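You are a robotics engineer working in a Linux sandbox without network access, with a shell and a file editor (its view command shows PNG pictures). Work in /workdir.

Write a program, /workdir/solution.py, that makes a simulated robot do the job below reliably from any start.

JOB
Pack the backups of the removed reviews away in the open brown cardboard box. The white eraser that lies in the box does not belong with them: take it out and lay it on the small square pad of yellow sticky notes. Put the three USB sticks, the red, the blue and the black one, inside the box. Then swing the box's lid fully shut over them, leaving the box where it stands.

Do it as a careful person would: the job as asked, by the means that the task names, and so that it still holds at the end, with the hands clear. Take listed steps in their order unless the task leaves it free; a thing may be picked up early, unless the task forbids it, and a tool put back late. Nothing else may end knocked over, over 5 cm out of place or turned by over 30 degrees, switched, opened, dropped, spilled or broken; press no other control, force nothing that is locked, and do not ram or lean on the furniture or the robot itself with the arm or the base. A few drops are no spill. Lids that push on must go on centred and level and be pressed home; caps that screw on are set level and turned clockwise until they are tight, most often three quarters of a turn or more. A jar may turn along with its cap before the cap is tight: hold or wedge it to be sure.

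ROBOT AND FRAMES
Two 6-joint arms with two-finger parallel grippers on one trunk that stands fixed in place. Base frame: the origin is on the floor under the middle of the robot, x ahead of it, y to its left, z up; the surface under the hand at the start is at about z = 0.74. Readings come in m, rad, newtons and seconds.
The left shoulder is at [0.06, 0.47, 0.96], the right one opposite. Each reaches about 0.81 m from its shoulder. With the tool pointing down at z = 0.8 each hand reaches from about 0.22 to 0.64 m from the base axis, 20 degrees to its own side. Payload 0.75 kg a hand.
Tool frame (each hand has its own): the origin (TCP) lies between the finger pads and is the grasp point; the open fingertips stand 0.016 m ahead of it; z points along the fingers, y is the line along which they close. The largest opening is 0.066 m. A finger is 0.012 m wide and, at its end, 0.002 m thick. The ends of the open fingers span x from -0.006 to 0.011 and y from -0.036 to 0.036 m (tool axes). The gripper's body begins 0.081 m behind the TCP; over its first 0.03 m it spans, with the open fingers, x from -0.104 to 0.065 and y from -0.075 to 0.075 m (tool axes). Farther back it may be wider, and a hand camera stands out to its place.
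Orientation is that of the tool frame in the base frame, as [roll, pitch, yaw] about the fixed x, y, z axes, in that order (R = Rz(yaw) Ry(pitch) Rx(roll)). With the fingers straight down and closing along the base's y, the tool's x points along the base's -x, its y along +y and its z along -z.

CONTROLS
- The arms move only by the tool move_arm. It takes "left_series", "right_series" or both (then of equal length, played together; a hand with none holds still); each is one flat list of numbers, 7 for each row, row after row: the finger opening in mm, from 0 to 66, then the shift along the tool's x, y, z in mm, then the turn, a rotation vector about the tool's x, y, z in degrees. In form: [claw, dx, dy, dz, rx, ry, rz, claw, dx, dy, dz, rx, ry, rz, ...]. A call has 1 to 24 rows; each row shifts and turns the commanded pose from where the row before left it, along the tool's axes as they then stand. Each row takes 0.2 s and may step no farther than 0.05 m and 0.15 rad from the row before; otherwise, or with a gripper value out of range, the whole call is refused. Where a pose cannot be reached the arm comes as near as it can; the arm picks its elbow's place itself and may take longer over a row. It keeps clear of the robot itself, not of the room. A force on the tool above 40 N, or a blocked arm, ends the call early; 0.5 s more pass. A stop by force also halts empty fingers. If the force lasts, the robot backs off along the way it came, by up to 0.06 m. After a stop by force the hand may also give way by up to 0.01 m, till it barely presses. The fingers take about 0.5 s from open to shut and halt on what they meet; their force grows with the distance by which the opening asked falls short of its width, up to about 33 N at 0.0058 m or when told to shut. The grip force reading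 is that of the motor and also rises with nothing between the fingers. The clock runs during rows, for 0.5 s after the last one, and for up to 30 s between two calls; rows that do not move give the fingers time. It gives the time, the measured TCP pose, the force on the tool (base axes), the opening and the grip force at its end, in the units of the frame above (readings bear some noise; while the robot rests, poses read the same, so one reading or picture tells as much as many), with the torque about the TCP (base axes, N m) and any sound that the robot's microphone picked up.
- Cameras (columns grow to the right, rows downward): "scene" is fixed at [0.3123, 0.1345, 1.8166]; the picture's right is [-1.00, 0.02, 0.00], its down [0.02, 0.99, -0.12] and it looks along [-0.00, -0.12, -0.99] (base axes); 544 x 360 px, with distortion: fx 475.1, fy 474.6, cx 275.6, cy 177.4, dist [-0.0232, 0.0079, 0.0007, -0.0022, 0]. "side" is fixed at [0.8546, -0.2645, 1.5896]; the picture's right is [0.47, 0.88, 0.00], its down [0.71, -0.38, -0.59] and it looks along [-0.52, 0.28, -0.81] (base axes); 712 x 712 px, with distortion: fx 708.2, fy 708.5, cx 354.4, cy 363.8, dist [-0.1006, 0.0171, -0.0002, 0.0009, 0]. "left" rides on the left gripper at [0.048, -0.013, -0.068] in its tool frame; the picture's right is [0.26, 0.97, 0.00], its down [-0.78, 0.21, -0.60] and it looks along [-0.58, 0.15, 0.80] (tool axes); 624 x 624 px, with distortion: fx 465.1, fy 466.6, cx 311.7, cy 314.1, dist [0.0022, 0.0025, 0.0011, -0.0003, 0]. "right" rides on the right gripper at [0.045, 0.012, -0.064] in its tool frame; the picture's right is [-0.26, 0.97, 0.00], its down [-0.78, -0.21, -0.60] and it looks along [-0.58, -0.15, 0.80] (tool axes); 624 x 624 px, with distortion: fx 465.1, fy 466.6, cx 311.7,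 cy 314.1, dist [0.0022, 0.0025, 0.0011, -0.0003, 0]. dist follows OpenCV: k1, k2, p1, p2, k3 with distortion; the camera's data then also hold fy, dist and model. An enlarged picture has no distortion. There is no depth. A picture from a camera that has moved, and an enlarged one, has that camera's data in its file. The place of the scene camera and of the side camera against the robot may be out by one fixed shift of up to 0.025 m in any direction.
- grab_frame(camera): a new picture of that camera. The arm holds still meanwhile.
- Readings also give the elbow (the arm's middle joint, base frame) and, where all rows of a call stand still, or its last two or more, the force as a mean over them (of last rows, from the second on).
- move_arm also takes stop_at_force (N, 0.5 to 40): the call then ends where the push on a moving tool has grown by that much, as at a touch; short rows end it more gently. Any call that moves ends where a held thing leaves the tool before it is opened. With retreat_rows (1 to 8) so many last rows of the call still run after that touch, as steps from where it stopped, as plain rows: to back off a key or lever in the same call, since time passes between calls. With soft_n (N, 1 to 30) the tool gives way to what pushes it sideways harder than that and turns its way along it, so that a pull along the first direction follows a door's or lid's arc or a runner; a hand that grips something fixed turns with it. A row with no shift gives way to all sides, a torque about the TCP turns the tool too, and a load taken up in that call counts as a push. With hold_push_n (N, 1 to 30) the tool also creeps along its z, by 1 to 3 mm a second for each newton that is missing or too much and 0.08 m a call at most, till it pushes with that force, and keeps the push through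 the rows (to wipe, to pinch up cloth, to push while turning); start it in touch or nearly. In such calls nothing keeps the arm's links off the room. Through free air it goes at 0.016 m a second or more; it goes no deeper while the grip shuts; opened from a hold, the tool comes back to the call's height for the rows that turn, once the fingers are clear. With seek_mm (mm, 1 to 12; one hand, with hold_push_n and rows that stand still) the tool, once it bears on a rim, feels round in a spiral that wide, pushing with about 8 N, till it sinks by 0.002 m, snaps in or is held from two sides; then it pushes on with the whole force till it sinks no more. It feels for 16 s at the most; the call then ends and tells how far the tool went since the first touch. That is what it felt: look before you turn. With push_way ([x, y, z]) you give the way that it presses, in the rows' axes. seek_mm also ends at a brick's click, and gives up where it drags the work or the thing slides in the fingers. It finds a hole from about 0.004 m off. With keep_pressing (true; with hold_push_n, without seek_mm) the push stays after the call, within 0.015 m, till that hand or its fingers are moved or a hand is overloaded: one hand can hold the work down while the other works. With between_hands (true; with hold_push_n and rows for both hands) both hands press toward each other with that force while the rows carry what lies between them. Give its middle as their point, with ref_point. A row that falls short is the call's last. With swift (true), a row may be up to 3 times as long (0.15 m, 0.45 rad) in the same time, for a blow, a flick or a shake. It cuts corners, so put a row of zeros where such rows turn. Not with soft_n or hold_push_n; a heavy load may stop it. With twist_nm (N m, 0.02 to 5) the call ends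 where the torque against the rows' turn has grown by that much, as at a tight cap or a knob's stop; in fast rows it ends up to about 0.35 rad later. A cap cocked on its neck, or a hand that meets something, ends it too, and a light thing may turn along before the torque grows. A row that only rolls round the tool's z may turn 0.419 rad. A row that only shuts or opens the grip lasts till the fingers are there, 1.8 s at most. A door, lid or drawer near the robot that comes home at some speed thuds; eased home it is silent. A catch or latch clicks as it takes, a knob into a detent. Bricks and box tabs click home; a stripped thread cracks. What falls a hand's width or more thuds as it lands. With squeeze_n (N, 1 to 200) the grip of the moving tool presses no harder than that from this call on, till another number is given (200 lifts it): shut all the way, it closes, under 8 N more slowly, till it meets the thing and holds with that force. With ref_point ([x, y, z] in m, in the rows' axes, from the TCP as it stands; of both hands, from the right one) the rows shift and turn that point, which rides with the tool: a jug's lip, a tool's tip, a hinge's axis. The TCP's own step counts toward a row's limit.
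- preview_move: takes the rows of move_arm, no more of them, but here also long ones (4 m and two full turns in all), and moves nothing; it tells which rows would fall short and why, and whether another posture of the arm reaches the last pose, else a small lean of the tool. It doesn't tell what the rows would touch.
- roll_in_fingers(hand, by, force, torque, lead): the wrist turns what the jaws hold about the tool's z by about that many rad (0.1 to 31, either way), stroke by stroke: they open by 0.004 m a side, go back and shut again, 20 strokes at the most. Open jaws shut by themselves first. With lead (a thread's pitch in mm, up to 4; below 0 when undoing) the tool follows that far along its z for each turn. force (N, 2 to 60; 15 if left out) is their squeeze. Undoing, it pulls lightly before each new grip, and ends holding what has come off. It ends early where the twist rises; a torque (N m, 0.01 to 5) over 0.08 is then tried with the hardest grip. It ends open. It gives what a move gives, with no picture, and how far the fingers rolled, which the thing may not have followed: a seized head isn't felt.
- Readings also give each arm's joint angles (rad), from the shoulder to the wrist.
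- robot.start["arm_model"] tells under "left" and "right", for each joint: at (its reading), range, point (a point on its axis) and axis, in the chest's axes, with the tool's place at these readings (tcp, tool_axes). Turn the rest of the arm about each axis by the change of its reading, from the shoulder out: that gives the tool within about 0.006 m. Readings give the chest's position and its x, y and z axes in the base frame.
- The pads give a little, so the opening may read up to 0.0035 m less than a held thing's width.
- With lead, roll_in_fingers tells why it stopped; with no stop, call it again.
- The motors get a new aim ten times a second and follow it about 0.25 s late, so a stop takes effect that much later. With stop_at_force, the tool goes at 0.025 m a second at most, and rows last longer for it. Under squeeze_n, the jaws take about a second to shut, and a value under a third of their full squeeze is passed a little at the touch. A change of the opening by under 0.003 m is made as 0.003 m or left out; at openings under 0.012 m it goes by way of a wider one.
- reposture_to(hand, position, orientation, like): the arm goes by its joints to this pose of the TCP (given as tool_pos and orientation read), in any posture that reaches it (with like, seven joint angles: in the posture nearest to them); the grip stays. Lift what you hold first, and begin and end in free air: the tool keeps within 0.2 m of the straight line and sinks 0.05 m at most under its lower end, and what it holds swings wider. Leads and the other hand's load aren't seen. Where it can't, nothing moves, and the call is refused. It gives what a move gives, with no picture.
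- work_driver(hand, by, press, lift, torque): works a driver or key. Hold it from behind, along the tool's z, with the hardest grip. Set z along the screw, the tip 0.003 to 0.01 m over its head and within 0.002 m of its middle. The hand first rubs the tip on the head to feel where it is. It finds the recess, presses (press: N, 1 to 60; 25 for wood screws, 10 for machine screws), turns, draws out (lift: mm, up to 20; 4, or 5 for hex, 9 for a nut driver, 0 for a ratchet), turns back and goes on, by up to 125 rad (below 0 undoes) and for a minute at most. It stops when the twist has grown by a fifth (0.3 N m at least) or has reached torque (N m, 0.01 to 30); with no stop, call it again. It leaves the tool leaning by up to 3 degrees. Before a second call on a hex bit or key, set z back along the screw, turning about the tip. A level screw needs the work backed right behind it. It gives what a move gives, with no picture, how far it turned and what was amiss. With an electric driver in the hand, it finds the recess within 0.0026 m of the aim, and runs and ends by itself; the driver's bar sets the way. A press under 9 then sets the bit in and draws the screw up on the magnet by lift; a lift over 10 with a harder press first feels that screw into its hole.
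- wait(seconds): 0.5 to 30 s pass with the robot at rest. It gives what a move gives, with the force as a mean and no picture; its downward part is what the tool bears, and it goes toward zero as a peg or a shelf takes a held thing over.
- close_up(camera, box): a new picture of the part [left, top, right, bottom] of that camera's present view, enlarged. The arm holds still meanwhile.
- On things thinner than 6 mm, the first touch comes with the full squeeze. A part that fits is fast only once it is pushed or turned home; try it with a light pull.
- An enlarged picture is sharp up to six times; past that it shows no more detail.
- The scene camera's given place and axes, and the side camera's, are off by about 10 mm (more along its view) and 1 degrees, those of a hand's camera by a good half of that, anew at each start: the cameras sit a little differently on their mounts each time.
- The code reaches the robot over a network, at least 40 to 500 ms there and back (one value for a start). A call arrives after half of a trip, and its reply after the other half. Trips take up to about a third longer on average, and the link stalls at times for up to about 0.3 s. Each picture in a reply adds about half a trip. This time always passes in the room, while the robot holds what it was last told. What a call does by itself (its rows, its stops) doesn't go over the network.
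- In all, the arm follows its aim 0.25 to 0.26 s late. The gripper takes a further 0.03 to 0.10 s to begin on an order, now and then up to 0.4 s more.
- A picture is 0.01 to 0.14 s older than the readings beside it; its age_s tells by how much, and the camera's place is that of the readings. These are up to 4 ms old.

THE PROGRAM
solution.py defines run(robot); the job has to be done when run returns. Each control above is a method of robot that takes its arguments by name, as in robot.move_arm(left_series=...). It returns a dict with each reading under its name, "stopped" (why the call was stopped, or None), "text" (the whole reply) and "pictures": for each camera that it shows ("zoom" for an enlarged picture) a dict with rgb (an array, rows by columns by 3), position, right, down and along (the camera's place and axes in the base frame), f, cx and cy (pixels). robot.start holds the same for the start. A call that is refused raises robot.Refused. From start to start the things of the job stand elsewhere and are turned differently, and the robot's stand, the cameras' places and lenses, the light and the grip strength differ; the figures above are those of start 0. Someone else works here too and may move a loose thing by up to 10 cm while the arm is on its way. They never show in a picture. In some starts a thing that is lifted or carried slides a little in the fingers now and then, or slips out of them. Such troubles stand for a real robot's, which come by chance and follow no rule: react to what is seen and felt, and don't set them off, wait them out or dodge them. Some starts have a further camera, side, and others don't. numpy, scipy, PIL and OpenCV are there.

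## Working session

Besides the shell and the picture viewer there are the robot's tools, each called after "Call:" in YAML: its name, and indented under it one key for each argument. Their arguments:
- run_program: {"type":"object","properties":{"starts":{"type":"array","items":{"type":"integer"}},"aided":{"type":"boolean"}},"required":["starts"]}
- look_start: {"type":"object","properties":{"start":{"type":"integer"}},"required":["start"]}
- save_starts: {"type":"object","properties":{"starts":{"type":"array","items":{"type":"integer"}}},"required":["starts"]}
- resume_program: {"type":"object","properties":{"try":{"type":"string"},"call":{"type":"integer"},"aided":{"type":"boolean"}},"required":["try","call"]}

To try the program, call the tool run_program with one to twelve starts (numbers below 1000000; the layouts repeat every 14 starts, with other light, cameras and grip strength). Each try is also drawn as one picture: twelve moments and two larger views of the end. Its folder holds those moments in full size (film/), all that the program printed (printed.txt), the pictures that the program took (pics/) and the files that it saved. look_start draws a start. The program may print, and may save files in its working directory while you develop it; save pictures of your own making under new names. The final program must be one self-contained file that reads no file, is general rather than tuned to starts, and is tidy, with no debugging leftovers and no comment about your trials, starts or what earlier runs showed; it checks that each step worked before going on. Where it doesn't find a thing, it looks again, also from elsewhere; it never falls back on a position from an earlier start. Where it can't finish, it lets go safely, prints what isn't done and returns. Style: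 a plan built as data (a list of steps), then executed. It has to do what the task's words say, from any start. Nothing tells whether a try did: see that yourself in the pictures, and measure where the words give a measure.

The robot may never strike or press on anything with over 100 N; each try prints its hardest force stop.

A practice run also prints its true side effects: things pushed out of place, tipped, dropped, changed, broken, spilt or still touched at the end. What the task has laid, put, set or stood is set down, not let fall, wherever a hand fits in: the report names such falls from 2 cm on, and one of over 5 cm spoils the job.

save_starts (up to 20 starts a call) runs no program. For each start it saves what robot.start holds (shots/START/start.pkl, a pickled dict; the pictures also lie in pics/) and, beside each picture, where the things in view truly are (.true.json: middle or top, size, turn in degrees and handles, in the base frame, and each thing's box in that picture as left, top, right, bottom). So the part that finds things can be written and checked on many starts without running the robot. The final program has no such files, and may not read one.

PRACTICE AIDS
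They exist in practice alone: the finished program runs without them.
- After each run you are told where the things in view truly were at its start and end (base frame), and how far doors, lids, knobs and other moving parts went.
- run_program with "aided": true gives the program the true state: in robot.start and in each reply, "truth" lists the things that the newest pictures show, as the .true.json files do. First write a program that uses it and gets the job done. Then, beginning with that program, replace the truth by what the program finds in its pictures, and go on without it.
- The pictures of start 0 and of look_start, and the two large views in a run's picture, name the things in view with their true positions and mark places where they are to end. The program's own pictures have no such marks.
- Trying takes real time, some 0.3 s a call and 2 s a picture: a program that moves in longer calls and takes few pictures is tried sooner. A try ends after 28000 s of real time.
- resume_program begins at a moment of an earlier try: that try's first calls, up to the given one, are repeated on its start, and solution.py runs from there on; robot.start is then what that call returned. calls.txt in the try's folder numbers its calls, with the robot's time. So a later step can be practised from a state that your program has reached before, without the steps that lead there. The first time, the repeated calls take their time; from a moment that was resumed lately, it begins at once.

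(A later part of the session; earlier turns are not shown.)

Call:
run_program:
  starts: [1,9,61,63,64,66,67,68]

```text
start 1: the program ran to its end; ended at 355 s after 182 calls; force stops 0; side effects: none; picture: runs/014_start1/film.png
truly, at the start (base frame, m): eraser middle [0.421, 0.015, 0.75], turned -175.0 degrees; sticky notes middle [0.401, 0.319, 0.745], turned 17.0 degrees; usb stick middle [0.41, 0.182, 0.744], turned -172.0 degrees; cardboard box middle [0.46, 0.007, 0.777], turned 169.0 degrees; usb stick middle [0.318, -0.097, 0.744], turned 2.0 degrees; usb stick middle [0.47, -0.145, 0.744], turned 21.0 degrees; box lid middle [0.444, -0.075, 0.888], turned to 105.0 degrees (shut 0.0, open 110.0)
truly, at the end (base frame, m): eraser middle [0.405, 0.319, 0.756], turned 8.0 degrees; sticky notes middle [0.401, 0.319, 0.745], turned 17.0 degrees; usb stick middle [0.423, 0.024, 0.748], turned -102.0 degrees; cardboard box middle [0.461, 0.007, 0.777], turned 169.0 degrees; usb stick middle [0.507, -0.016, 0.748], turned -53.0 degrees; usb stick middle [0.463, 0.014, 0.748], turned 46.0 degrees; box lid middle [0.463, 0.017, 0.815], turned to -0.0 degrees (shut 0.0, open 110.0)
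truly, parts that move: box lid turns from 0 (shut) to 110 (open) degrees: 105 at the start, -0 to 105.2 on the way, -0 at the end; down arrow key slides from 0 (shut) to 1 (open) mm: -0 at the start, -0 to -0 on the way, -0 at the end; right arrow key slides from 0 (shut) to 1 (open) mm: -0 at the start, -0 to -0 on the way, -0 at the end; up arrow key slides from 0 (shut) to 1 (open) mm: -0 at the start, -0 to -0 on the way, -0 at the end; right shift key slides from 0 (shut) to 1 (open) mm: -0 at the start, -0 to -0 on the way, -0 at the end; quote key slides from 0 (shut) to 1 (open) mm: -0 at the start, -0 to -0 on the way, -0 at the end; enter key slides from 0 (shut) to 1 (open) mm: -0 at the start, -0 to -0 on the way, -0 at the end; mouse back button slides from 0 (shut) to 1 (open) mm: -0 at the start, -0 to -0 on the way, -0 at the end
Done: the eraser is on the pad, the sticks are in the box and the lid is shut.

start 9: the program ran to its end; ended at 360 s after 175 calls; force stops 0; side effects: none; picture: runs/014_start9/film.png
truly, at the start (base frame, m): eraser middle [0.432, 0.033, 0.75], turned 12.0 degrees; sticky notes middle [0.428, 0.43, 0.745], turned -146.0 degrees; usb stick middle [0.436, 0.225, 0.744], turned 38.0 degrees; cardboard box middle [0.392, 0.036, 0.777], turned -4.0 degrees; usb stick middle [0.396, -0.101, 0.744], turned -139.0 degrees; usb stick middle [0.472, -0.18, 0.744], turned 103.0 degrees; box lid middle [0.398, 0.119, 0.888], turned to 105.0 degrees (shut 0.0, open 110.0)
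truly, at the end (base frame, m): eraser middle [0.432, 0.427, 0.756], turned -37.0 degrees; sticky notes middle [0.428, 0.43, 0.745], turned -146.0 degrees; usb stick middle [0.391, 0.023, 0.748], turned -94.0 degrees; cardboard box middle [0.39, 0.037, 0.777], turned -4.0 degrees; usb stick middle [0.433, 0.022, 0.748], turned -96.0 degrees; usb stick middle [0.361, 0.042, 0.748], turned 85.0 degrees; box lid middle [0.389, 0.027, 0.815], turned to -0.0 degrees (shut 0.0, open 110.0)
truly, parts that move: box lid turns from 0 (shut) to 110 (open) degrees: 105 at the start, -0 to 105.1 on the way, -0 at the end; down arrow key slides from 0 (shut) to 1 (open) mm: -0 at the start, -0 to -0 on the way, -0 at the end; right arrow key slides from 0 (shut) to 1 (open) mm: -0 at the start, -0 to -0 on the way, -0 at the end; up arrow key slides from 0 (shut) to 1 (open) mm: -0 at the start, -0 to -0 on the way, -0 at the end; right shift key slides from 0 (shut) to 1 (open) mm: -0 at the start, -0 to -0 on the way, -0 at the end; letter z key slides from 0 (shut) to 1 (open) mm: -0 at the start, -0 to -0 on the way, -0 at the end; letter f key slides from 0 (shut) to 1 (open) mm: -0 at the start, -0 to -0 on the way, -0 at the end; control key slides from 0 (shut) to 1 (open) mm: -0 at the start, -0 to -0 on the way, -0 at the end
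Done: the eraser is on the pad, the sticks are in the box and the lid is shut.

start 61: the program ran to its end; ended at 378 s after 189 calls; force stops 0; side effects: none; picture: runs/014_start61/film.png
truly, at the start (base frame, m): eraser middle [0.478, 0.051, 0.75], turned 36.0 degrees; sticky notes middle [0.46, 0.35, 0.745], turned -43.0 degrees; usb stick middle [0.257, 0.258, 0.744], turned -107.0 degrees; cardboard box middle [0.44, 0.038, 0.777], turned 20.0 degrees; usb stick middle [0.432, -0.098, 0.744], turned -160.0 degrees; usb stick middle [0.406, -0.238, 0.744], turned -138.0 degrees; box lid middle [0.412, 0.116, 0.888], turned to 105.0 degrees (shut 0.0, open 110.0)
truly, at the end (base frame, m): eraser middle [0.461, 0.347, 0.756], turned -145.0 degrees; sticky notes middle [0.46, 0.35, 0.745], turned -43.0 degrees; usb stick middle [0.49, 0.037, 0.748], turned -35.0 degrees; cardboard box middle [0.443, 0.041, 0.777], turned 20.0 degrees; usb stick middle [0.447, 0.028, 0.748], turned -72.0 degrees; usb stick middle [0.414, 0.03, 0.748], turned 109.0 degrees; box lid middle [0.446, 0.033, 0.815], turned to -0.0 degrees (shut 0.0, open 110.0)
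truly, parts that move: box lid turns from 0 (shut) to 110 (open) degrees: 105 at the start, -0 to 105 on the way, -0 at the end; down arrow key slides from 0 (shut) to 1 (open) mm: -0 at the start, -0 to -0 on the way, -0 at the end; right arrow key slides from 0 (shut) to 1 (open) mm: -0 at the start, -0 to -0 on the way, -0 at the end; up arrow key slides from 0 (shut) to 1 (open) mm: -0 at the start, -0 to -0 on the way, -0 at the end; right shift key slides from 0 (shut) to 1 (open) mm: -0 at the start, -0 to -0 on the way, -0 at the end; quote key slides from 0 (shut) to 1 (open) mm: -0 at the start, -0 to -0 on the way, -0 at the end; enter key slides from 0 (shut) to 1 (open) mm: -0 at the start, -0 to -0 on the way, -0 at the end; mouse back button slides from 0 (shut) to 1 (open) mm: -0 at the start, -0 to -0 on the way, -0 at the end
Done: the eraser is on the pad, the sticks are in the box and the lid is shut.

start 63: the program ran to its end; ended at 354 s after 198 calls; force stops 0; side effects: none; picture: runs/014_start63/film.png
truly, at the start (base frame, m): eraser middle [0.299, 0.009, 0.75], turned 157.0 degrees; sticky notes middle [0.437, 0.151, 0.745], turned -88.0 degrees; usb stick middle [0.339, 0.231, 0.744], turned -119.0 degrees; cardboard box middle [0.33, -0.016, 0.777], turned 141.0 degrees; usb stick middle [0.324, -0.255, 0.744], turned -56.0 degrees; usb stick middle [0.407, -0.182, 0.744], turned -82.0 degrees; box lid middle [0.278, -0.081, 0.888], turned to 105.0 degrees (shut 0.0, open 110.0)
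truly, at the end (base frame, m): eraser middle [0.44, 0.15, 0.756], turned -117.0 degrees; sticky notes middle [0.437, 0.151, 0.745], turned -88.0 degrees; usb stick middle [0.368, -0.04, 0.748], turned -128.0 degrees; cardboard box middle [0.332, -0.013, 0.777], turned 141.0 degrees; usb stick middle [0.316, 0.022, 0.748], turned 51.0 degrees; usb stick middle [0.345, -0.01, 0.748], turned 51.0 degrees; box lid middle [0.338, -0.005, 0.815], turned to -0.0 degrees (shut 0.0, open 110.0)
truly, parts that move: box lid turns from 0 (shut) to 110 (open) degrees: 105 at the start, -0 to 105.2 on the way, -0 at the end; right arrow key slides from 0 (shut) to 1 (open) mm: -0 at the start, -0 to -0 on the way, -0 at the end; mouse back button slides from 0 (shut) to 1 (open) mm: -0 at the start, -0 to -0 on the way, -0 at the end; down arrow key slides from 0 (shut) to 1 (open) mm: -0 at the start, -0 to -0 on the way, -0 at the end; right shift key slides from 0 (shut) to 1 (open) mm: -0 at the start, -0 to -0 on the way, -0 at the end; mouse forward button slides from 0 (shut) to 1 (open) mm: -0 at the start, -0 to -0 on the way, -0 at the end; up arrow key slides from 0 (shut) to 1 (open) mm: -0 at the start, -0 to -0 on the way, -0 at the end; enter key slides from 0 (shut) to 1 (open) mm: -0 at the start, -0 to -0 on the way, -0 at the end
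lay the eraser on the pad: the eraser lies 0.05 m from where it was
Done: the eraser is on the pad, the sticks are in the box and the lid is shut.

start 64: the program ran to its end; ended at 275 s after 173 calls; force stops 0; side effects: spare eraser white tipped; spare eraser white was dropped, not set down; picture: runs/014_start64/film.png
truly, at the start (base frame, m): eraser middle [0.447, 0.052, 0.75], turned -73.0 degrees; sticky notes middle [0.547, 0.26, 0.745], turned -64.0 degrees; usb stick middle [0.478, 0.363, 0.744], turned 165.0 degrees; cardboard box middle [0.446, 0.092, 0.777], turned -89.0 degrees; usb stick middle [0.39, -0.166, 0.744], turned -3.0 degrees; usb stick middle [0.471, -0.053, 0.744], turned -58.0 degrees; box lid middle [0.529, 0.093, 0.888], turned to 105.0 degrees (shut 0.0, open 110.0)
truly, at the end (base frame, m): 
truly, parts that move: box lid turns from 0 (shut) to 110 (open) degrees: 105 at the start, 105 to 105.4 on the way, 105.4 at the end; right arrow key slides from 0 (shut) to 1 (open) mm: -0 at the start, -0 to -0 on the way, -0 at the end; mouse back button slides from 0 (shut) to 1 (open) mm: -0 at the start, -0 to -0 on the way, -0 at the end; down arrow key slides from 0 (shut) to 1 (open) mm: -0 at the start, -0 to -0 on the way, -0 at the end; right shift key slides from 0 (shut) to 1 (open) mm: -0 at the start, -0 to -0 on the way, -0 at the end; mouse forward button slides from 0 (shut) to 1 (open) mm: -0 at the start, -0 to -0 on the way, -0 at the end; up arrow key slides from 0 (shut) to 1 (open) mm: -0 at the start, -0 to -0 on the way, -0 at the end; enter key slides from 0 (shut) to 1 (open) mm: -0 at the start, -0 to -0 on the way, -0 at the end
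lay the eraser on the pad: the pad is not where it was
lay the eraser on the pad: the pad is not where it was
lay the eraser on the pad: the pad is not where it was
lay the eraser on the pad: the pad is not where it was
lay the eraser on the pad: the pad is not where it was
lay the eraser on the pad: the pad is not where it was
lay the eraser on the pad: the pad is not where it was
lay the eraser on the pad: the pad is not where it was
lay the eraser on the pad: the pad is not where it was
lay the eraser on the pad: stopped in row 11 (left hand): the held thing left the tool; the commanded pose is now the measured one
Not done: lay the eraser on the pad; choose the sticks' places in the box; put the red stick in the box; put the blue stick in the box; put the black stick in the box; see that the three sticks are in the box; shut the lid; see that the eraser is on the pad; take the hands clear

start 66: the program ran to its end; ended at 472 s after 250 calls; force stops 0; side effects: none; picture: runs/014_start66/film.png
truly, at the start (base frame, m): eraser middle [0.474, 0.077, 0.75], turned -5.0 degrees; sticky notes middle [0.498, 0.294, 0.745], turned 162.0 degrees; usb stick middle [0.31, 0.263, 0.744], turned -86.0 degrees; cardboard box middle [0.437, 0.091, 0.777], turned -21.0 degrees; usb stick middle [0.311, -0.246, 0.744], turned -45.0 degrees; usb stick middle [0.463, -0.261, 0.744], turned 68.0 degrees; box lid middle [0.467, 0.168, 0.888], turned to 105.0 degrees (shut 0.0, open 110.0)
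truly, at the end (base frame, m): eraser middle [0.501, 0.292, 0.756], turned -53.0 degrees; sticky notes middle [0.498, 0.294, 0.745], turned 162.0 degrees; usb stick middle [0.401, 0.096, 0.748], turned 69.0 degrees; cardboard box middle [0.439, 0.089, 0.777], turned -21.0 degrees; usb stick middle [0.466, 0.073, 0.748], turned 69.0 degrees; usb stick middle [0.43, 0.075, 0.748], turned -111.0 degrees; box lid middle [0.435, 0.08, 0.815], turned to -0.0 degrees (shut 0.0, open 110.0)
truly, parts that move: box lid turns from 0 (shut) to 110 (open) degrees: 105 at the start, -0 to 105.1 on the way, -0 at the end; right arrow key slides from 0 (shut) to 1 (open) mm: -0 at the start, -0 to -0 on the way, -0 at the end; up arrow key slides from 0 (shut) to 1 (open) mm: -0 at the start, -0 to -0 on the way, -0 at the end; right shift key slides from 0 (shut) to 1 (open) mm: -0 at the start, -0 to -0 on the way, -0 at the end; quote key slides from 0 (shut) to 1 (open) mm: -0 at the start, -0 to -0 on the way, -0 at the end; enter key slides from 0 (shut) to 1 (open) mm: -0 at the start, -0 to -0 on the way, -0 at the end; mouse back button slides from 0 (shut) to 1 (open) mm: -0 at the start, -0 to -0 on the way, -0 at the end; left bracket key slides from 0 (shut) to 1 (open) mm: -0 at the start, -0 to -0 on the way, -0 at the end
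Done: the eraser is on the pad, the sticks are in the box and the lid is shut.

start 67: the program ran to its end; ended at 401 s after 224 calls; force stops 0; side effects: none; picture: runs/014_start67/film.png
truly, at the start (base frame, m): eraser middle [0.422, -0.023, 0.75], turned -84.0 degrees; sticky notes middle [0.545, 0.169, 0.745], turned -179.0 degrees; usb stick middle [0.309, 0.286, 0.744], turned 135.0 degrees; cardboard box middle [0.429, 0.016, 0.777], turned -100.0 degrees; usb stick middle [0.496, -0.286, 0.744], turned -41.0 degrees; usb stick middle [0.473, -0.134, 0.744], turned -44.0 degrees; box lid middle [0.511, 0.002, 0.888], turned to 105.0 degrees (shut 0.0, open 110.0)
truly, at the end (base frame, m): eraser middle [0.357, 0.177, 0.746], turned -115.0 degrees; sticky notes middle [0.545, 0.169, 0.745], turned -179.0 degrees; usb stick middle [0.309, 0.286, 0.744], turned 135.0 degrees; cardboard box middle [0.43, 0.016, 0.777], turned -100.0 degrees; usb stick middle [0.496, -0.286, 0.744], turned -41.0 degrees; usb stick middle [0.473, -0.134, 0.744], turned -44.0 degrees; box lid middle [0.511, 0.001, 0.888], turned to 105.0 degrees (shut 0.0, open 110.0)
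truly, parts that move: box lid turns from 0 (shut) to 110 (open) degrees: 105 at the start, 105 to 105 on the way, 105 at the end; right arrow key slides from 0 (shut) to 1 (open) mm: -0 at the start, -0 to -0 on the way, -0 at the end; down arrow key slides from 0 (shut) to 1 (open) mm: -0 at the start, -0 to -0 on the way, -0 at the end; mouse back button slides from 0 (shut) to 1 (open) mm: -0 at the start, -0 to -0 on the way, -0 at the end; right shift key slides from 0 (shut) to 1 (open) mm: -0 at the start, -0 to -0 on the way, -0 at the end; up arrow key slides from 0 (shut) to 1 (open) mm: -0 at the start, -0 to -0 on the way, -0 at the end; mouse forward button slides from 0 (shut) to 1 (open) mm: -0 at the start, -0 to -0 on the way, -0 at the end; enter key slides from 0 (shut) to 1 (open) mm: -0 at the start, -0 to -0 on the way, -0 at the end
lay the eraser on the pad: the pad is not where it was
lay the eraser on the pad: the pad is not where it was
lay the eraser on the pad: the pad is not where it was
lay the eraser on the pad: the pad is not where it was
lay the eraser on the pad: the pad is not where it was
lay the eraser on the pad: the pad is not where it was
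lay the eraser on the pad: the pad is not where it was
lay the eraser on the pad: the pad is not where it was
lay the eraser on the pad: the pad is not where it was
lay the eraser on the pad: the pad is not where it was
Not done: lay the eraser on the pad; choose the sticks' places in the box; put the red stick in the box; put the blue stick in the box; put the black stick in the box; see that the three sticks are in the box; shut the lid; see that the eraser is on the pad; take the hands clear

start 68: the program ran to its end; ended at 562 s after 267 calls; force stops 0; side effects: none; picture: runs/014_start68/film.png
truly, at the start (base frame, m): eraser middle [0.483, 0.12, 0.75], turned 25.0 degrees; sticky notes middle [0.465, 0.317, 0.745], turned -48.0 degrees; usb stick middle [0.284, 0.253, 0.744], turned 7.0 degrees; cardboard box middle [0.443, 0.114, 0.777], turned 9.0 degrees; usb stick middle [0.337, -0.271, 0.744], turned 117.0 degrees; usb stick middle [0.473, -0.239, 0.744], turned 53.0 degrees; box lid middle [0.43, 0.196, 0.888], turned to 105.0 degrees (shut 0.0, open 110.0); right arrow key middle [0.674, 0.31, 0.746], slid to -0.0 (shut 0.0, open 0.001); down arrow key middle [0.672, 0.331, 0.746], slid to -0.0 (shut 0.0, open 0.001)
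truly, at the end (base frame, m): eraser middle [0.465, 0.317, 0.756], turned -54.0 degrees; sticky notes middle [0.465, 0.317, 0.745], turned -48.0 degrees; usb stick middle [0.448, 0.102, 0.748], turned -80.0 degrees; cardboard box middle [0.444, 0.112, 0.777], turned 9.0 degrees; usb stick middle [0.482, 0.112, 0.748], turned 100.0 degrees; usb stick middle [0.412, 0.105, 0.748], turned 99.0 degrees; box lid middle [0.445, 0.103, 0.815], turned to -0.0 degrees (shut 0.0, open 110.0)
truly, parts that move: box lid turns from 0 (shut) to 110 (open) degrees: 105 at the start, -0 to 105 on the way, -0 at the end; right arrow key slides from 0 (shut) to 1 (open) mm: -0 at the start, -0 to -0 on the way, -0 at the end; down arrow key slides from 0 (shut) to 1 (open) mm: -0 at the start, -0 to -0 on the way, -0 at the end; up arrow key slides from 0 (shut) to 1 (open) mm: -0 at the start, -0 to -0 on the way, -0 at the end; right shift key slides from 0 (shut) to 1 (open) mm: -0 at the start, -0 to -0 on the way, -0 at the end; quote key slides from 0 (shut) to 1 (open) mm: -0 at the start, -0 to -0 on the way, -0 at the end; enter key slides from 0 (shut) to 1 (open) mm: -0 at the start, -0 to -0 on the way, -0 at the end; mouse back button slides from 0 (shut) to 1 (open) mm: -0 at the start, -0 to -0 on the way, -0 at the end
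put the blue stick in the box: the blue stick lies 0.02 m from where it was
Done: the eraser is on the pad, the sticks are in the box and the lid is shut.
```

```bash
cd /workdir && wc -l src/*.py && cat src/60_job.py
```

```text
   178 src/10_core.py
   273 src/20_vision.py
   309 src/30_world.py
   472 src/40_plan.py
   143 src/50_arm.py
   458 src/60_job.py
    61 src/base0.py
    38 src/dev.py
    10 src/x1.py
    52 src/x2.py
  1994 total


# ---------------------------------------------------------------- the job

SURVEY_ROLLS = np.radians([40, 110, -40, -110])
ANY_LID = np.radians([105, 80, 55, 30, 0])
SHUT = np.radians(2.5)
DRAG_PRESS = 0.006    # how far below a thing's top the soft arm aims to drag it
CRAMPED = 16          # the cost from which a grasp is too tight to try


class Job:
    """The steps of the job.  Each one checks its result and raises Failed if it does not hold."""

    def __init__(self, robot):
        self.robot, self.world = robot, World(robot.start)
        self.arms = {}
        for hand in HANDS:
            self.arms[hand] = Arm(robot, self.world, hand, self.arms)
        self.load = {}       # hand: the thing it holds and that thing's pose in the tool frame
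        self.way_out = {}    # hand: the pose to go back up to from a tight place
        self.missing = {}    # thing: the point near which it was lost from sight
        self.refuted = {}    # thing: the point at which a hand's camera looked for it in vain
        self.fallen = {}     # thing that slipped: the tries left to take it up again, wherever it landed
        self.scenes = []     # the scene camera's pictures with the arms parked
        self.parked, self.calibrated = set(), set()
        self.bound_for = None

    # ------------------------------------------------------------ looking

    def look(self, camera):
        """A new picture, with the robot's own parts and their load masked."""
        world = self.world
        view = View(camera, self.robot.grab_frame(camera=camera)["pictures"][camera], world.cast[camera])
        SHOW(self, view)  #DEV
        if camera not in HANDS:
            for hand, arm in self.arms.items():
                view.hide(apply(inverse(world.camera(view)), arm_hull(world, hand, arm.q)), 9)
            return view
        width, lens = self.arms[camera].width, inverse(world.mount[camera])
        if camera not in world.mounted and camera not in self.load:
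            world.fit_mount(view, width)
        view.hide(apply(inverse(world.mount[camera]), finger_corners(width)), 7)
        if camera in self.load:
            name, grip = self.load[camera]
            grip = fit_grip(view, name, lens, grip)
            self.load[camera] = name, grip
            view.hide(apply(lens @ grip, cuboid(*upright(full_size(name)))), 15)
        return view

    def view_from_above(self, hand, points, distance, roll=None):
        self.go(hand, plan_view(self.world, hand, points, distance, roll))
        return self.look(hand)

    def overview(self):
        """Pictures of the fixed cameras, with both arms out of the way."""
        self.park()
        views = [self.look(camera) for camera in self.world.fixed]
        self.scenes.append(views[0])
        return views

    def find_box(self, lids):
        """Finds the box afresh, from the fixed cameras and a hand above it."""
        world, fixed = self.world, self.overview()
        world.forget("box")
        spots = [spot for spot in map(world.brown_spot, fixed) if spot is not None]
        spots += [np.array([0.42, y, DESK + 0.08]) for y in (0.05, 0.25, -0.2)]
        for spot, roll in itertools.product(spots, (0.7, -0.7)):
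            view = self.view_from_above(nearest_hand(spot + 0.08), spot + cuboid([-0.08] * 3, [0.08] * 3), 0.4, roll)
            for state in world.box_guesses([view] + fixed, lids):
                kept = world.copy()
                world.begin("box", state, (0.05, 0.05, 0.15, 0.06 if len(lids) == 1 else 0.2))
                if world.fuse_box(view, 100) and (sum(world.fuse_box(other, 60) for other in fixed) or roll < 0):
                    return fixed
                world.restore(kept)
        raise Failed("the box was not found")

    def calibrate(self, hand):
        """Views the box with the wrist turned several ways, which pins down the arm's errors."""
        if hand in self.calibrated:
            return
        world, agreed = self.world, 0
        for roll in SURVEY_ROLLS:
            view = self.view_from_above(hand, world.corners("box"), 0.36, roll)
            agreed += world.fuse_box(view, 90)
        if agreed < 2 or hand not in world.mounted:
            world.forget("box")
            raise Failed(f"the {hand} hand's pictures do not agree with the box")
        self.calibrated.add(hand)

    def check_box(self, view):
        """Takes the box in again, allowing for a nudge.  Raises BoxMoved if the picture shows it elsewhere."""
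        shows_lid = view.read[2, 3] > DESK + 0.3
        self.world.loosen("box", (0.002, 0.002, 0.02, 0.04 * shows_lid))
        fused, misfit = self.world.fuse_box(view), self.world.box_misfit(view)
        LOG("check box", view.camera, fused, "misfit %.3f" % misfit)  #DEV
        if misfit > (0.25 if fused else 0.12):
            raise BoxMoved("the box or its lid is not where it was")
        return fused

    def confirm(self, view, name):
        """Finds a thing anew in a picture, by its outline or else by its colour.

        Returns how far it lies from where it was, or None if it is not seen.
        """
        world, before = self.world, self.world[name]
        kept = world.copy()
        world.loosen(name, (0.004, 0.004, 0.06, 0))
        if not world.fuse_thing(view, name):
            world.restore(kept)
            state, share = world.best_cover(view, name)
            if not world.spot(view, name, before, lambda state: length(state[:2] - before[:2]) < 0.12):
                LOG("rough", name, "%.2f" % share)  #DEV
                if share < 0.5:
                    return None
                world.begin(name, state, (0.004, 0.004, 0.1, 0.002))
        return length(world[name][:2] - before[:2])

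    def lose(self, name):
        """Notes that a hand's camera does not show a thing where it was thought to be."""
        self.missing[name] = self.refuted[name] = self.world[name]
        self.world.forget(name)

    def may_lie(self, name, view, state):
        """Whether a find can be trusted.  Much on the desk is as white as the eraser, so there it has to be new."""
        world = self.world
        if view.camera not in HANDS and name in self.refuted and length(state[:2] - self.refuted[name][:2]) < 0.02:
            return False
        if world.in_box(state):
            return name == "eraser" or name in self.missing
        return name != "eraser" or name in self.missing and world.changed_at(self.scenes[0], self.scenes[-1], name, state)

    def seek(self, view, name):
        return self.world.spot(view, name, self.missing.get(name), functools.partial(self.may_lie, name, view))

    def locate(self, name):
        """Unless its place is known, looks for a thing: over the whole desk, then part by part from where it was lost."""
        world, last = self.world, self.missing.get(name)
        if "box" not in world:
            self.find_box(ANY_LID)
        if name in world:
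            return
        for view in self.overview():
            if view.camera == "scene":
                self.check_box(view)
            if self.seek(view, name):
                return
        places = list(apply(world.frame("box"), [(0, 0, 0), (0, 0.19, 0), (0, -0.14, 0), (0.16, 0, 0), (-0.16, 0, 0)]))
        places += [np.array([x, y, DESK]) for x in (0.34, 0.54) for y in (0.22, -0.18, 0.42, -0.38)]
        if last is not None:
            places = sorted(places + [np.r_[last[:2], DESK]], key=lambda place: length(place[:2] - last[:2]))
        for place in places:
            hand = nearest_hand(place + 0.08)
            self.calibrate(hand)
            if self.seek(self.view_from_above(hand, place + cuboid((-0.08, -0.08, 0), (0.08, 0.08, 0.01)), 0.33), name):
                return
        raise Failed(f"the {name} was not found")

    def lies_on(self, name, target):
        if target == "box":
            return self.world.in_box(self.world[name], 0.005)
        return length(self.world[name][:2] - self.world[target][:2]) < 0.012

    # ------------------------------------------------------------ moving

    def travel(self, hand, q):
        room = Room(self.world, hand, *self.load.get(hand, ())) if "box" in self.world else None
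        self.arms[hand].travel(q, room, 0.028 if hand in self.load else 0.04)

    def go(self, hand, q):
        """Takes a hand to these joint angles, once the other one is out of the way."""
        self.park([other_hand(hand)])
        self.parked.discard(hand)
        self.travel(hand, q)

    def park(self, hands=HANDS):
        for hand in hands:
            if hand not in self.parked:
                side = np.sign(self.world.chain[hand].shoulder[1])
                self.travel(hand, self.world.joints(hand, pose((0.27, 0.47 * side, 1.08), pointing_down(0.0))))
                self.parked.add(hand)

    def come_up(self, hand):
        """Leaves a tight place by the way the hand came in."""
        if hand in self.way_out:
            self.arms[hand].line(self.way_out[hand], 0.015)
            del self.way_out[hand]

    def come_down(self, hand, name, stance):
        """Comes down on a thing in stages, looking and planning again at each.  Returns the last plan."""
        world, arm = self.world, self.arms[hand]
        arm.opening = stance.opening
        self.go(hand, world.joints(hand, stance.above(stance.rise)))
        for height in (0.03, SIZE[name][2] + 0.003):
            view = self.look(hand)
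            if hand not in self.way_out:
                self.check_box(view)
            strayed = self.confirm(view, name)
            LOG("strayed", strayed)  #DEV
            if strayed is None:
                self.lose(name)
                raise Failed(f"the {name} is not under the hand")
            if strayed > 0.015:
                raise Failed(f"the {name} lies {strayed:.2f} m from where it was")
            stance = type(stance)(world, hand, name, start=stance)
            arm.opening = stance.opening
            if hand not in self.way_out:
                arm.line(stance.above(stance.rise))
                arm.settle(0.003)
            self.way_out[hand] = stance.above(stance.rise)
            arm.descend(stance.above(height))
            arm.settle()
        return stance

    def drag(self, hand, name, drag):
        """Slides a thing along with the fingertips and looks where it has got to."""
        arm, drag = self.arms[hand], self.come_down(hand, name, drag)
        arm.touch_down(drag.tool, DRAG_PRESS)
        self.way_out[hand] = moved(drag.above(drag.rise), drag.stroke)
        arm.line(moved(drag.tool, drag.stroke - DRAG_PRESS * UP), 0.004)
        self.come_up(hand)
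        self.world.lay(name, moved(self.world.frame(name), 0.7 * drag.stroke))
        self.look_again(hand, name)

    def look_again(self, hand, name):
        """Looks at a thing that the hand has just left."""
        self.arms[hand].grip(0.04, 1)
        view = self.look(hand)
        self.check_box(view)
        strayed = self.confirm(view, name)
        LOG("laid", strayed)  #DEV
        if strayed is None:
            self.lose(name)
        return view

    def pick(self, hand, name, grasp):
        """Grips and lifts a thing, and looks how it sits in the fingers."""
        arm, grasp = self.arms[hand], self.come_down(hand, name, grasp)
        if arm.touch_down(grasp.tool) > SIZE[name][2]:
            raise Failed(f"the fingers were stopped above the {name}")
        arm.grip(0.0)
        LOG("gripped", arm.width)  #DEV
        if min(abs(arm.width + 0.001 - side) for side in SIZE[name][1:]) > 0.0025:
            width = arm.width
            arm.grip(max(grasp.opening, width + 0.006))
            self.missing[name] = self.world[name]
            self.world.forget(name)
            raise Failed(f"the fingers closed to {1000 * width:.0f} mm on the {name}")
        self.load[hand] = name, grasp.grip
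        self.come_up(hand)
        self.check_hold(hand)
        self.look(hand)

    def check_hold(self, hand):
        """Raises Failed, and notes where it went, if the fingers have lost their load."""
        arm = self.arms[hand]
        if hand in self.load and arm.width < 0.005:
            name, _ = self.load.pop(hand)
            self.missing[name], self.fallen[name] = arm.tool[:3, 3], 3
            self.world.forget(name)
            raise Failed(f"the {name} slipped out of the fingers")

    def place(self, hand, target):
        """Carries the held thing over, looks at the target again, sets the thing down and looks where it lies."""
        world, arm, (name, grip) = self.world, self.arms[hand], self.load[hand]
        down = SetDown(world, hand, name, target, grip)
        LOG("down", down.p, down.gaps)  #DEV
        self.go(hand, world.joints(hand, down.above(down.rise)))
        self.check_hold(hand)
        view = self.look(hand)
        self.check_box(view)
        strayed = self.confirm(view, target) if target == "pad" else 0
        if strayed is None:
            self.lose(target)
        if strayed is None or strayed > 0.02:
            raise Failed(f"the {target} is not where it was")
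        grip = self.load[hand][1]
        down = SetDown(world, hand, name, target, grip, down.p)
        arm.line(down.above(down.rise))
        arm.settle(0.003)
        self.way_out[hand] = down.above(down.rise)
        arm.descend(down.above(0.016))
        arm.settle(0.0015)
        if arm.touch_down(down.tool) > 0.02:
            raise Failed(f"the {name} was stopped above the {target}")
        self.check_hold(hand)
        del self.load[hand]
        self.fallen.pop(name, None)
        arm.grip(max(down.opening, arm.width + 0.007))
        world.lay(name, arm.tool @ grip)
        self.come_up(hand)
        view = self.look_again(hand, name)
        if target == "pad":
            self.confirm(view, target)

    def recover(self):
        """After a failure: notes a lost load and brings the hands up into free air."""
        for hand, arm in self.arms.items():
            with contextlib.suppress(Failed, self.robot.Refused):
                arm.play([], 2)
                self.check_hold(hand)
            with contextlib.suppress(Failed, self.robot.Refused):
                self.come_up(hand)

    def let_go(self):
        """Gives up: lays down what a hand still holds and takes the hands away."""
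        for hand in list(self.load):
            with contextlib.suppress(Failed, self.robot.Refused):
                self.place(hand, "desk")
        self.recover()
        with contextlib.suppress(Failed, self.robot.Refused):
            self.park()

    # ------------------------------------------------------------ steps

    def survey(self):
        """Finds the box and the things, and the left arm's errors."""
        fixed = self.find_box([LID_OPEN])
        self.calibrate("left")
        for view, name in itertools.product(fixed, ("pad", "eraser") + STICKS):
            if name not in self.world:
                self.seek(view, name)
        REPORT(self)  #DEV

    def revisit(self, name):
        """Takes a close look at a thing from above."""
        self.locate(name)
        hand = nearest_hand(self.world[name] + 0.08)
        self.calibrate(hand)
        view = self.view_from_above(hand, self.world.corners(name)[:8], 0.3)
        if self.confirm(view, name) is None:
            self.lose(name)
            raise Failed(f"the {name} is not where it was")

    def share_out(self):
        keep_room(self.world)

    def take(self, name, target, hands):
        """Picks a thing up with the hand that suits, or slides it if it lies too tight for that."""
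        world = self.world
        hand, grasp, self.bound_for = plan_route(world, name, target, hands)
        self.calibrate(hand)
        LOG("put", name, hand, self.bound_for, grasp.cost, grasp.p, grasp.gaps)  #DEV
        if grasp.cost > CRAMPED:
            drags = {helper: Drag(world, helper, name) for helper in HANDS if reaches(world, helper, name)}
            helper, drag = min(drags.items(), key=lambda item: item[1].cost + 0.3 * item[1].grasp_cost)
            LOG("drag", helper, drag.cost, drag.grasp_cost, drag.stroke, drag.p, drag.gaps)  #DEV
            if drag.grasp_cost + 3 < Grasp(world, helper, name).cost:
                self.calibrate(helper)
                return self.drag(helper, name, drag)
        self.pick(hand, name, Grasp(world, hand, name, start=grasp))

    def put(self, name, target):
        """Lays a thing on the pad or in the box, by way of the desk if no one hand reaches both."""
        hands = HANDS
        for _ in range(6):
            self.locate(target)
            if not self.load:
                self.locate(name)
                if self.lies_on(name, target):
                    if not self.fallen.get(name):
                        return
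                    self.fallen[name] -= 1
                self.take(name, target, hands)
            for hand in list(self.load):
                self.place(hand, self.bound_for)
                hands = HANDS if self.bound_for == target else (other_hand(hand),)
        raise Failed(f"the {name} does not stay where it is laid")

    def inspect(self, names, target):
        """Looks again at things that were put away, and puts right any that is no longer in its place."""
        world = self.world
        self.locate(target)
        hand = nearest_hand(world[target] + 0.08)
        self.calibrate(hand)
        view = self.view_from_above(hand, world.corners(target)[:8], 0.3)
        self.check_box(view)
        for name in (target,) * (target != "box") + names:
            if name in world and self.confirm(view, name) is None and not world.covered(name):
                self.lose(name)
        for name in names:
            self.put(name, target)

    def shut(self):
        """Pushes the lid over from behind, eases it home and looks whether it is shut."""
        world = self.world
        for press in (0.003, 0.008, 0.014):
            self.locate("box")
            sweep = min((LidSweep(world, hand) for hand in HANDS), key=lambda sweep: sweep.cost + 3 * (sweep.hand not in self.calibrated))
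            hand, arm = sweep.hand, self.arms[sweep.hand]
            if hand not in self.calibrated:
                self.calibrate(hand)
                sweep = LidSweep(world, hand)
            LOG("lid", hand, sweep.cost, sweep.p)  #DEV
            arm.opening = 0.0
            self.go(hand, sweep.behind)
            self.check_box(self.look(hand))
            arm.settle(0.003)
            self.way_out[hand] = world.links(hand, sweep.above)[2]
            world.set_lid(0.0)
            arm.follow(sweep.arc[:-1], 0.012)
            arm.follow(sweep.arc[-1:], 0.002)
            arm.touch_down(world.links(hand, sweep.arc[-1])[2], press)
            self.come_up(hand)
            arm.opening = 0.066
            if self.measure_lid(hand) < SHUT:
                return
        raise Failed(f"the lid stands {np.degrees(world['box'][3]):.0f} degrees open")

    def measure_lid(self, hand):
        world = self.world
        world.loosen("box", (0.003, 0.003, 0.03, 0.1))
        for roll in (0.7, -0.7):
            fused = world.fuse_box(self.view_from_above(hand, world.corners("box"), 0.3, roll), 40)
            LOG("lid", fused, np.degrees(world["box"][3]), np.degrees(np.sqrt(np.diag(world.cov)[world.slots["box"]][3])))  #DEV
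        return world["box"][3]


class BoxMoved(Failed):
    """The box has to be found afresh."""


PLAN = [
    ("find the box and the things", Job.survey, ()),
    ("look at the pad", Job.revisit, ("pad",)),
    ("lay the eraser on the pad", Job.put, ("eraser", "pad")),
    ("choose the sticks' places in the box", Job.share_out, ()),
    ("put the red stick in the box", Job.put, ("red stick", "box")),
    ("put the blue stick in the box", Job.put, ("blue stick", "box")),
    ("put the black stick in the box", Job.put, ("black stick", "box")),
    ("see that the three sticks are in the box", Job.inspect, (STICKS, "box")),
    ("shut the lid", Job.shut, ()),
    ("see that the eraser is on the pad", Job.inspect, (("eraser",), "pad")),
    ("take the hands clear", Job.park, ()),
]
ATTEMPTS = 10


def run(robot):
    job = Job(robot)
    for index, (text, step, arguments) in enumerate(PLAN):
        LOG("=====", text)  #DEV
        for _ in range(ATTEMPTS):
            try:
                step(job, *arguments)
                break
            except (Failed, robot.Refused) as problem:
                print(f"{text}: {problem}")
                LOG("PROBLEM", problem)  #DEV
                job.recover()
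                if isinstance(problem, BoxMoved):
                    job.park()
                    job.world.forget("box")
        else:
            job.let_go()
            print("Not done: " + "; ".join(text for text, _, _ in PLAN[index:]))
            return
    print("Done: the eraser is on the pad, the sticks are in the box and the lid is shut.")
```

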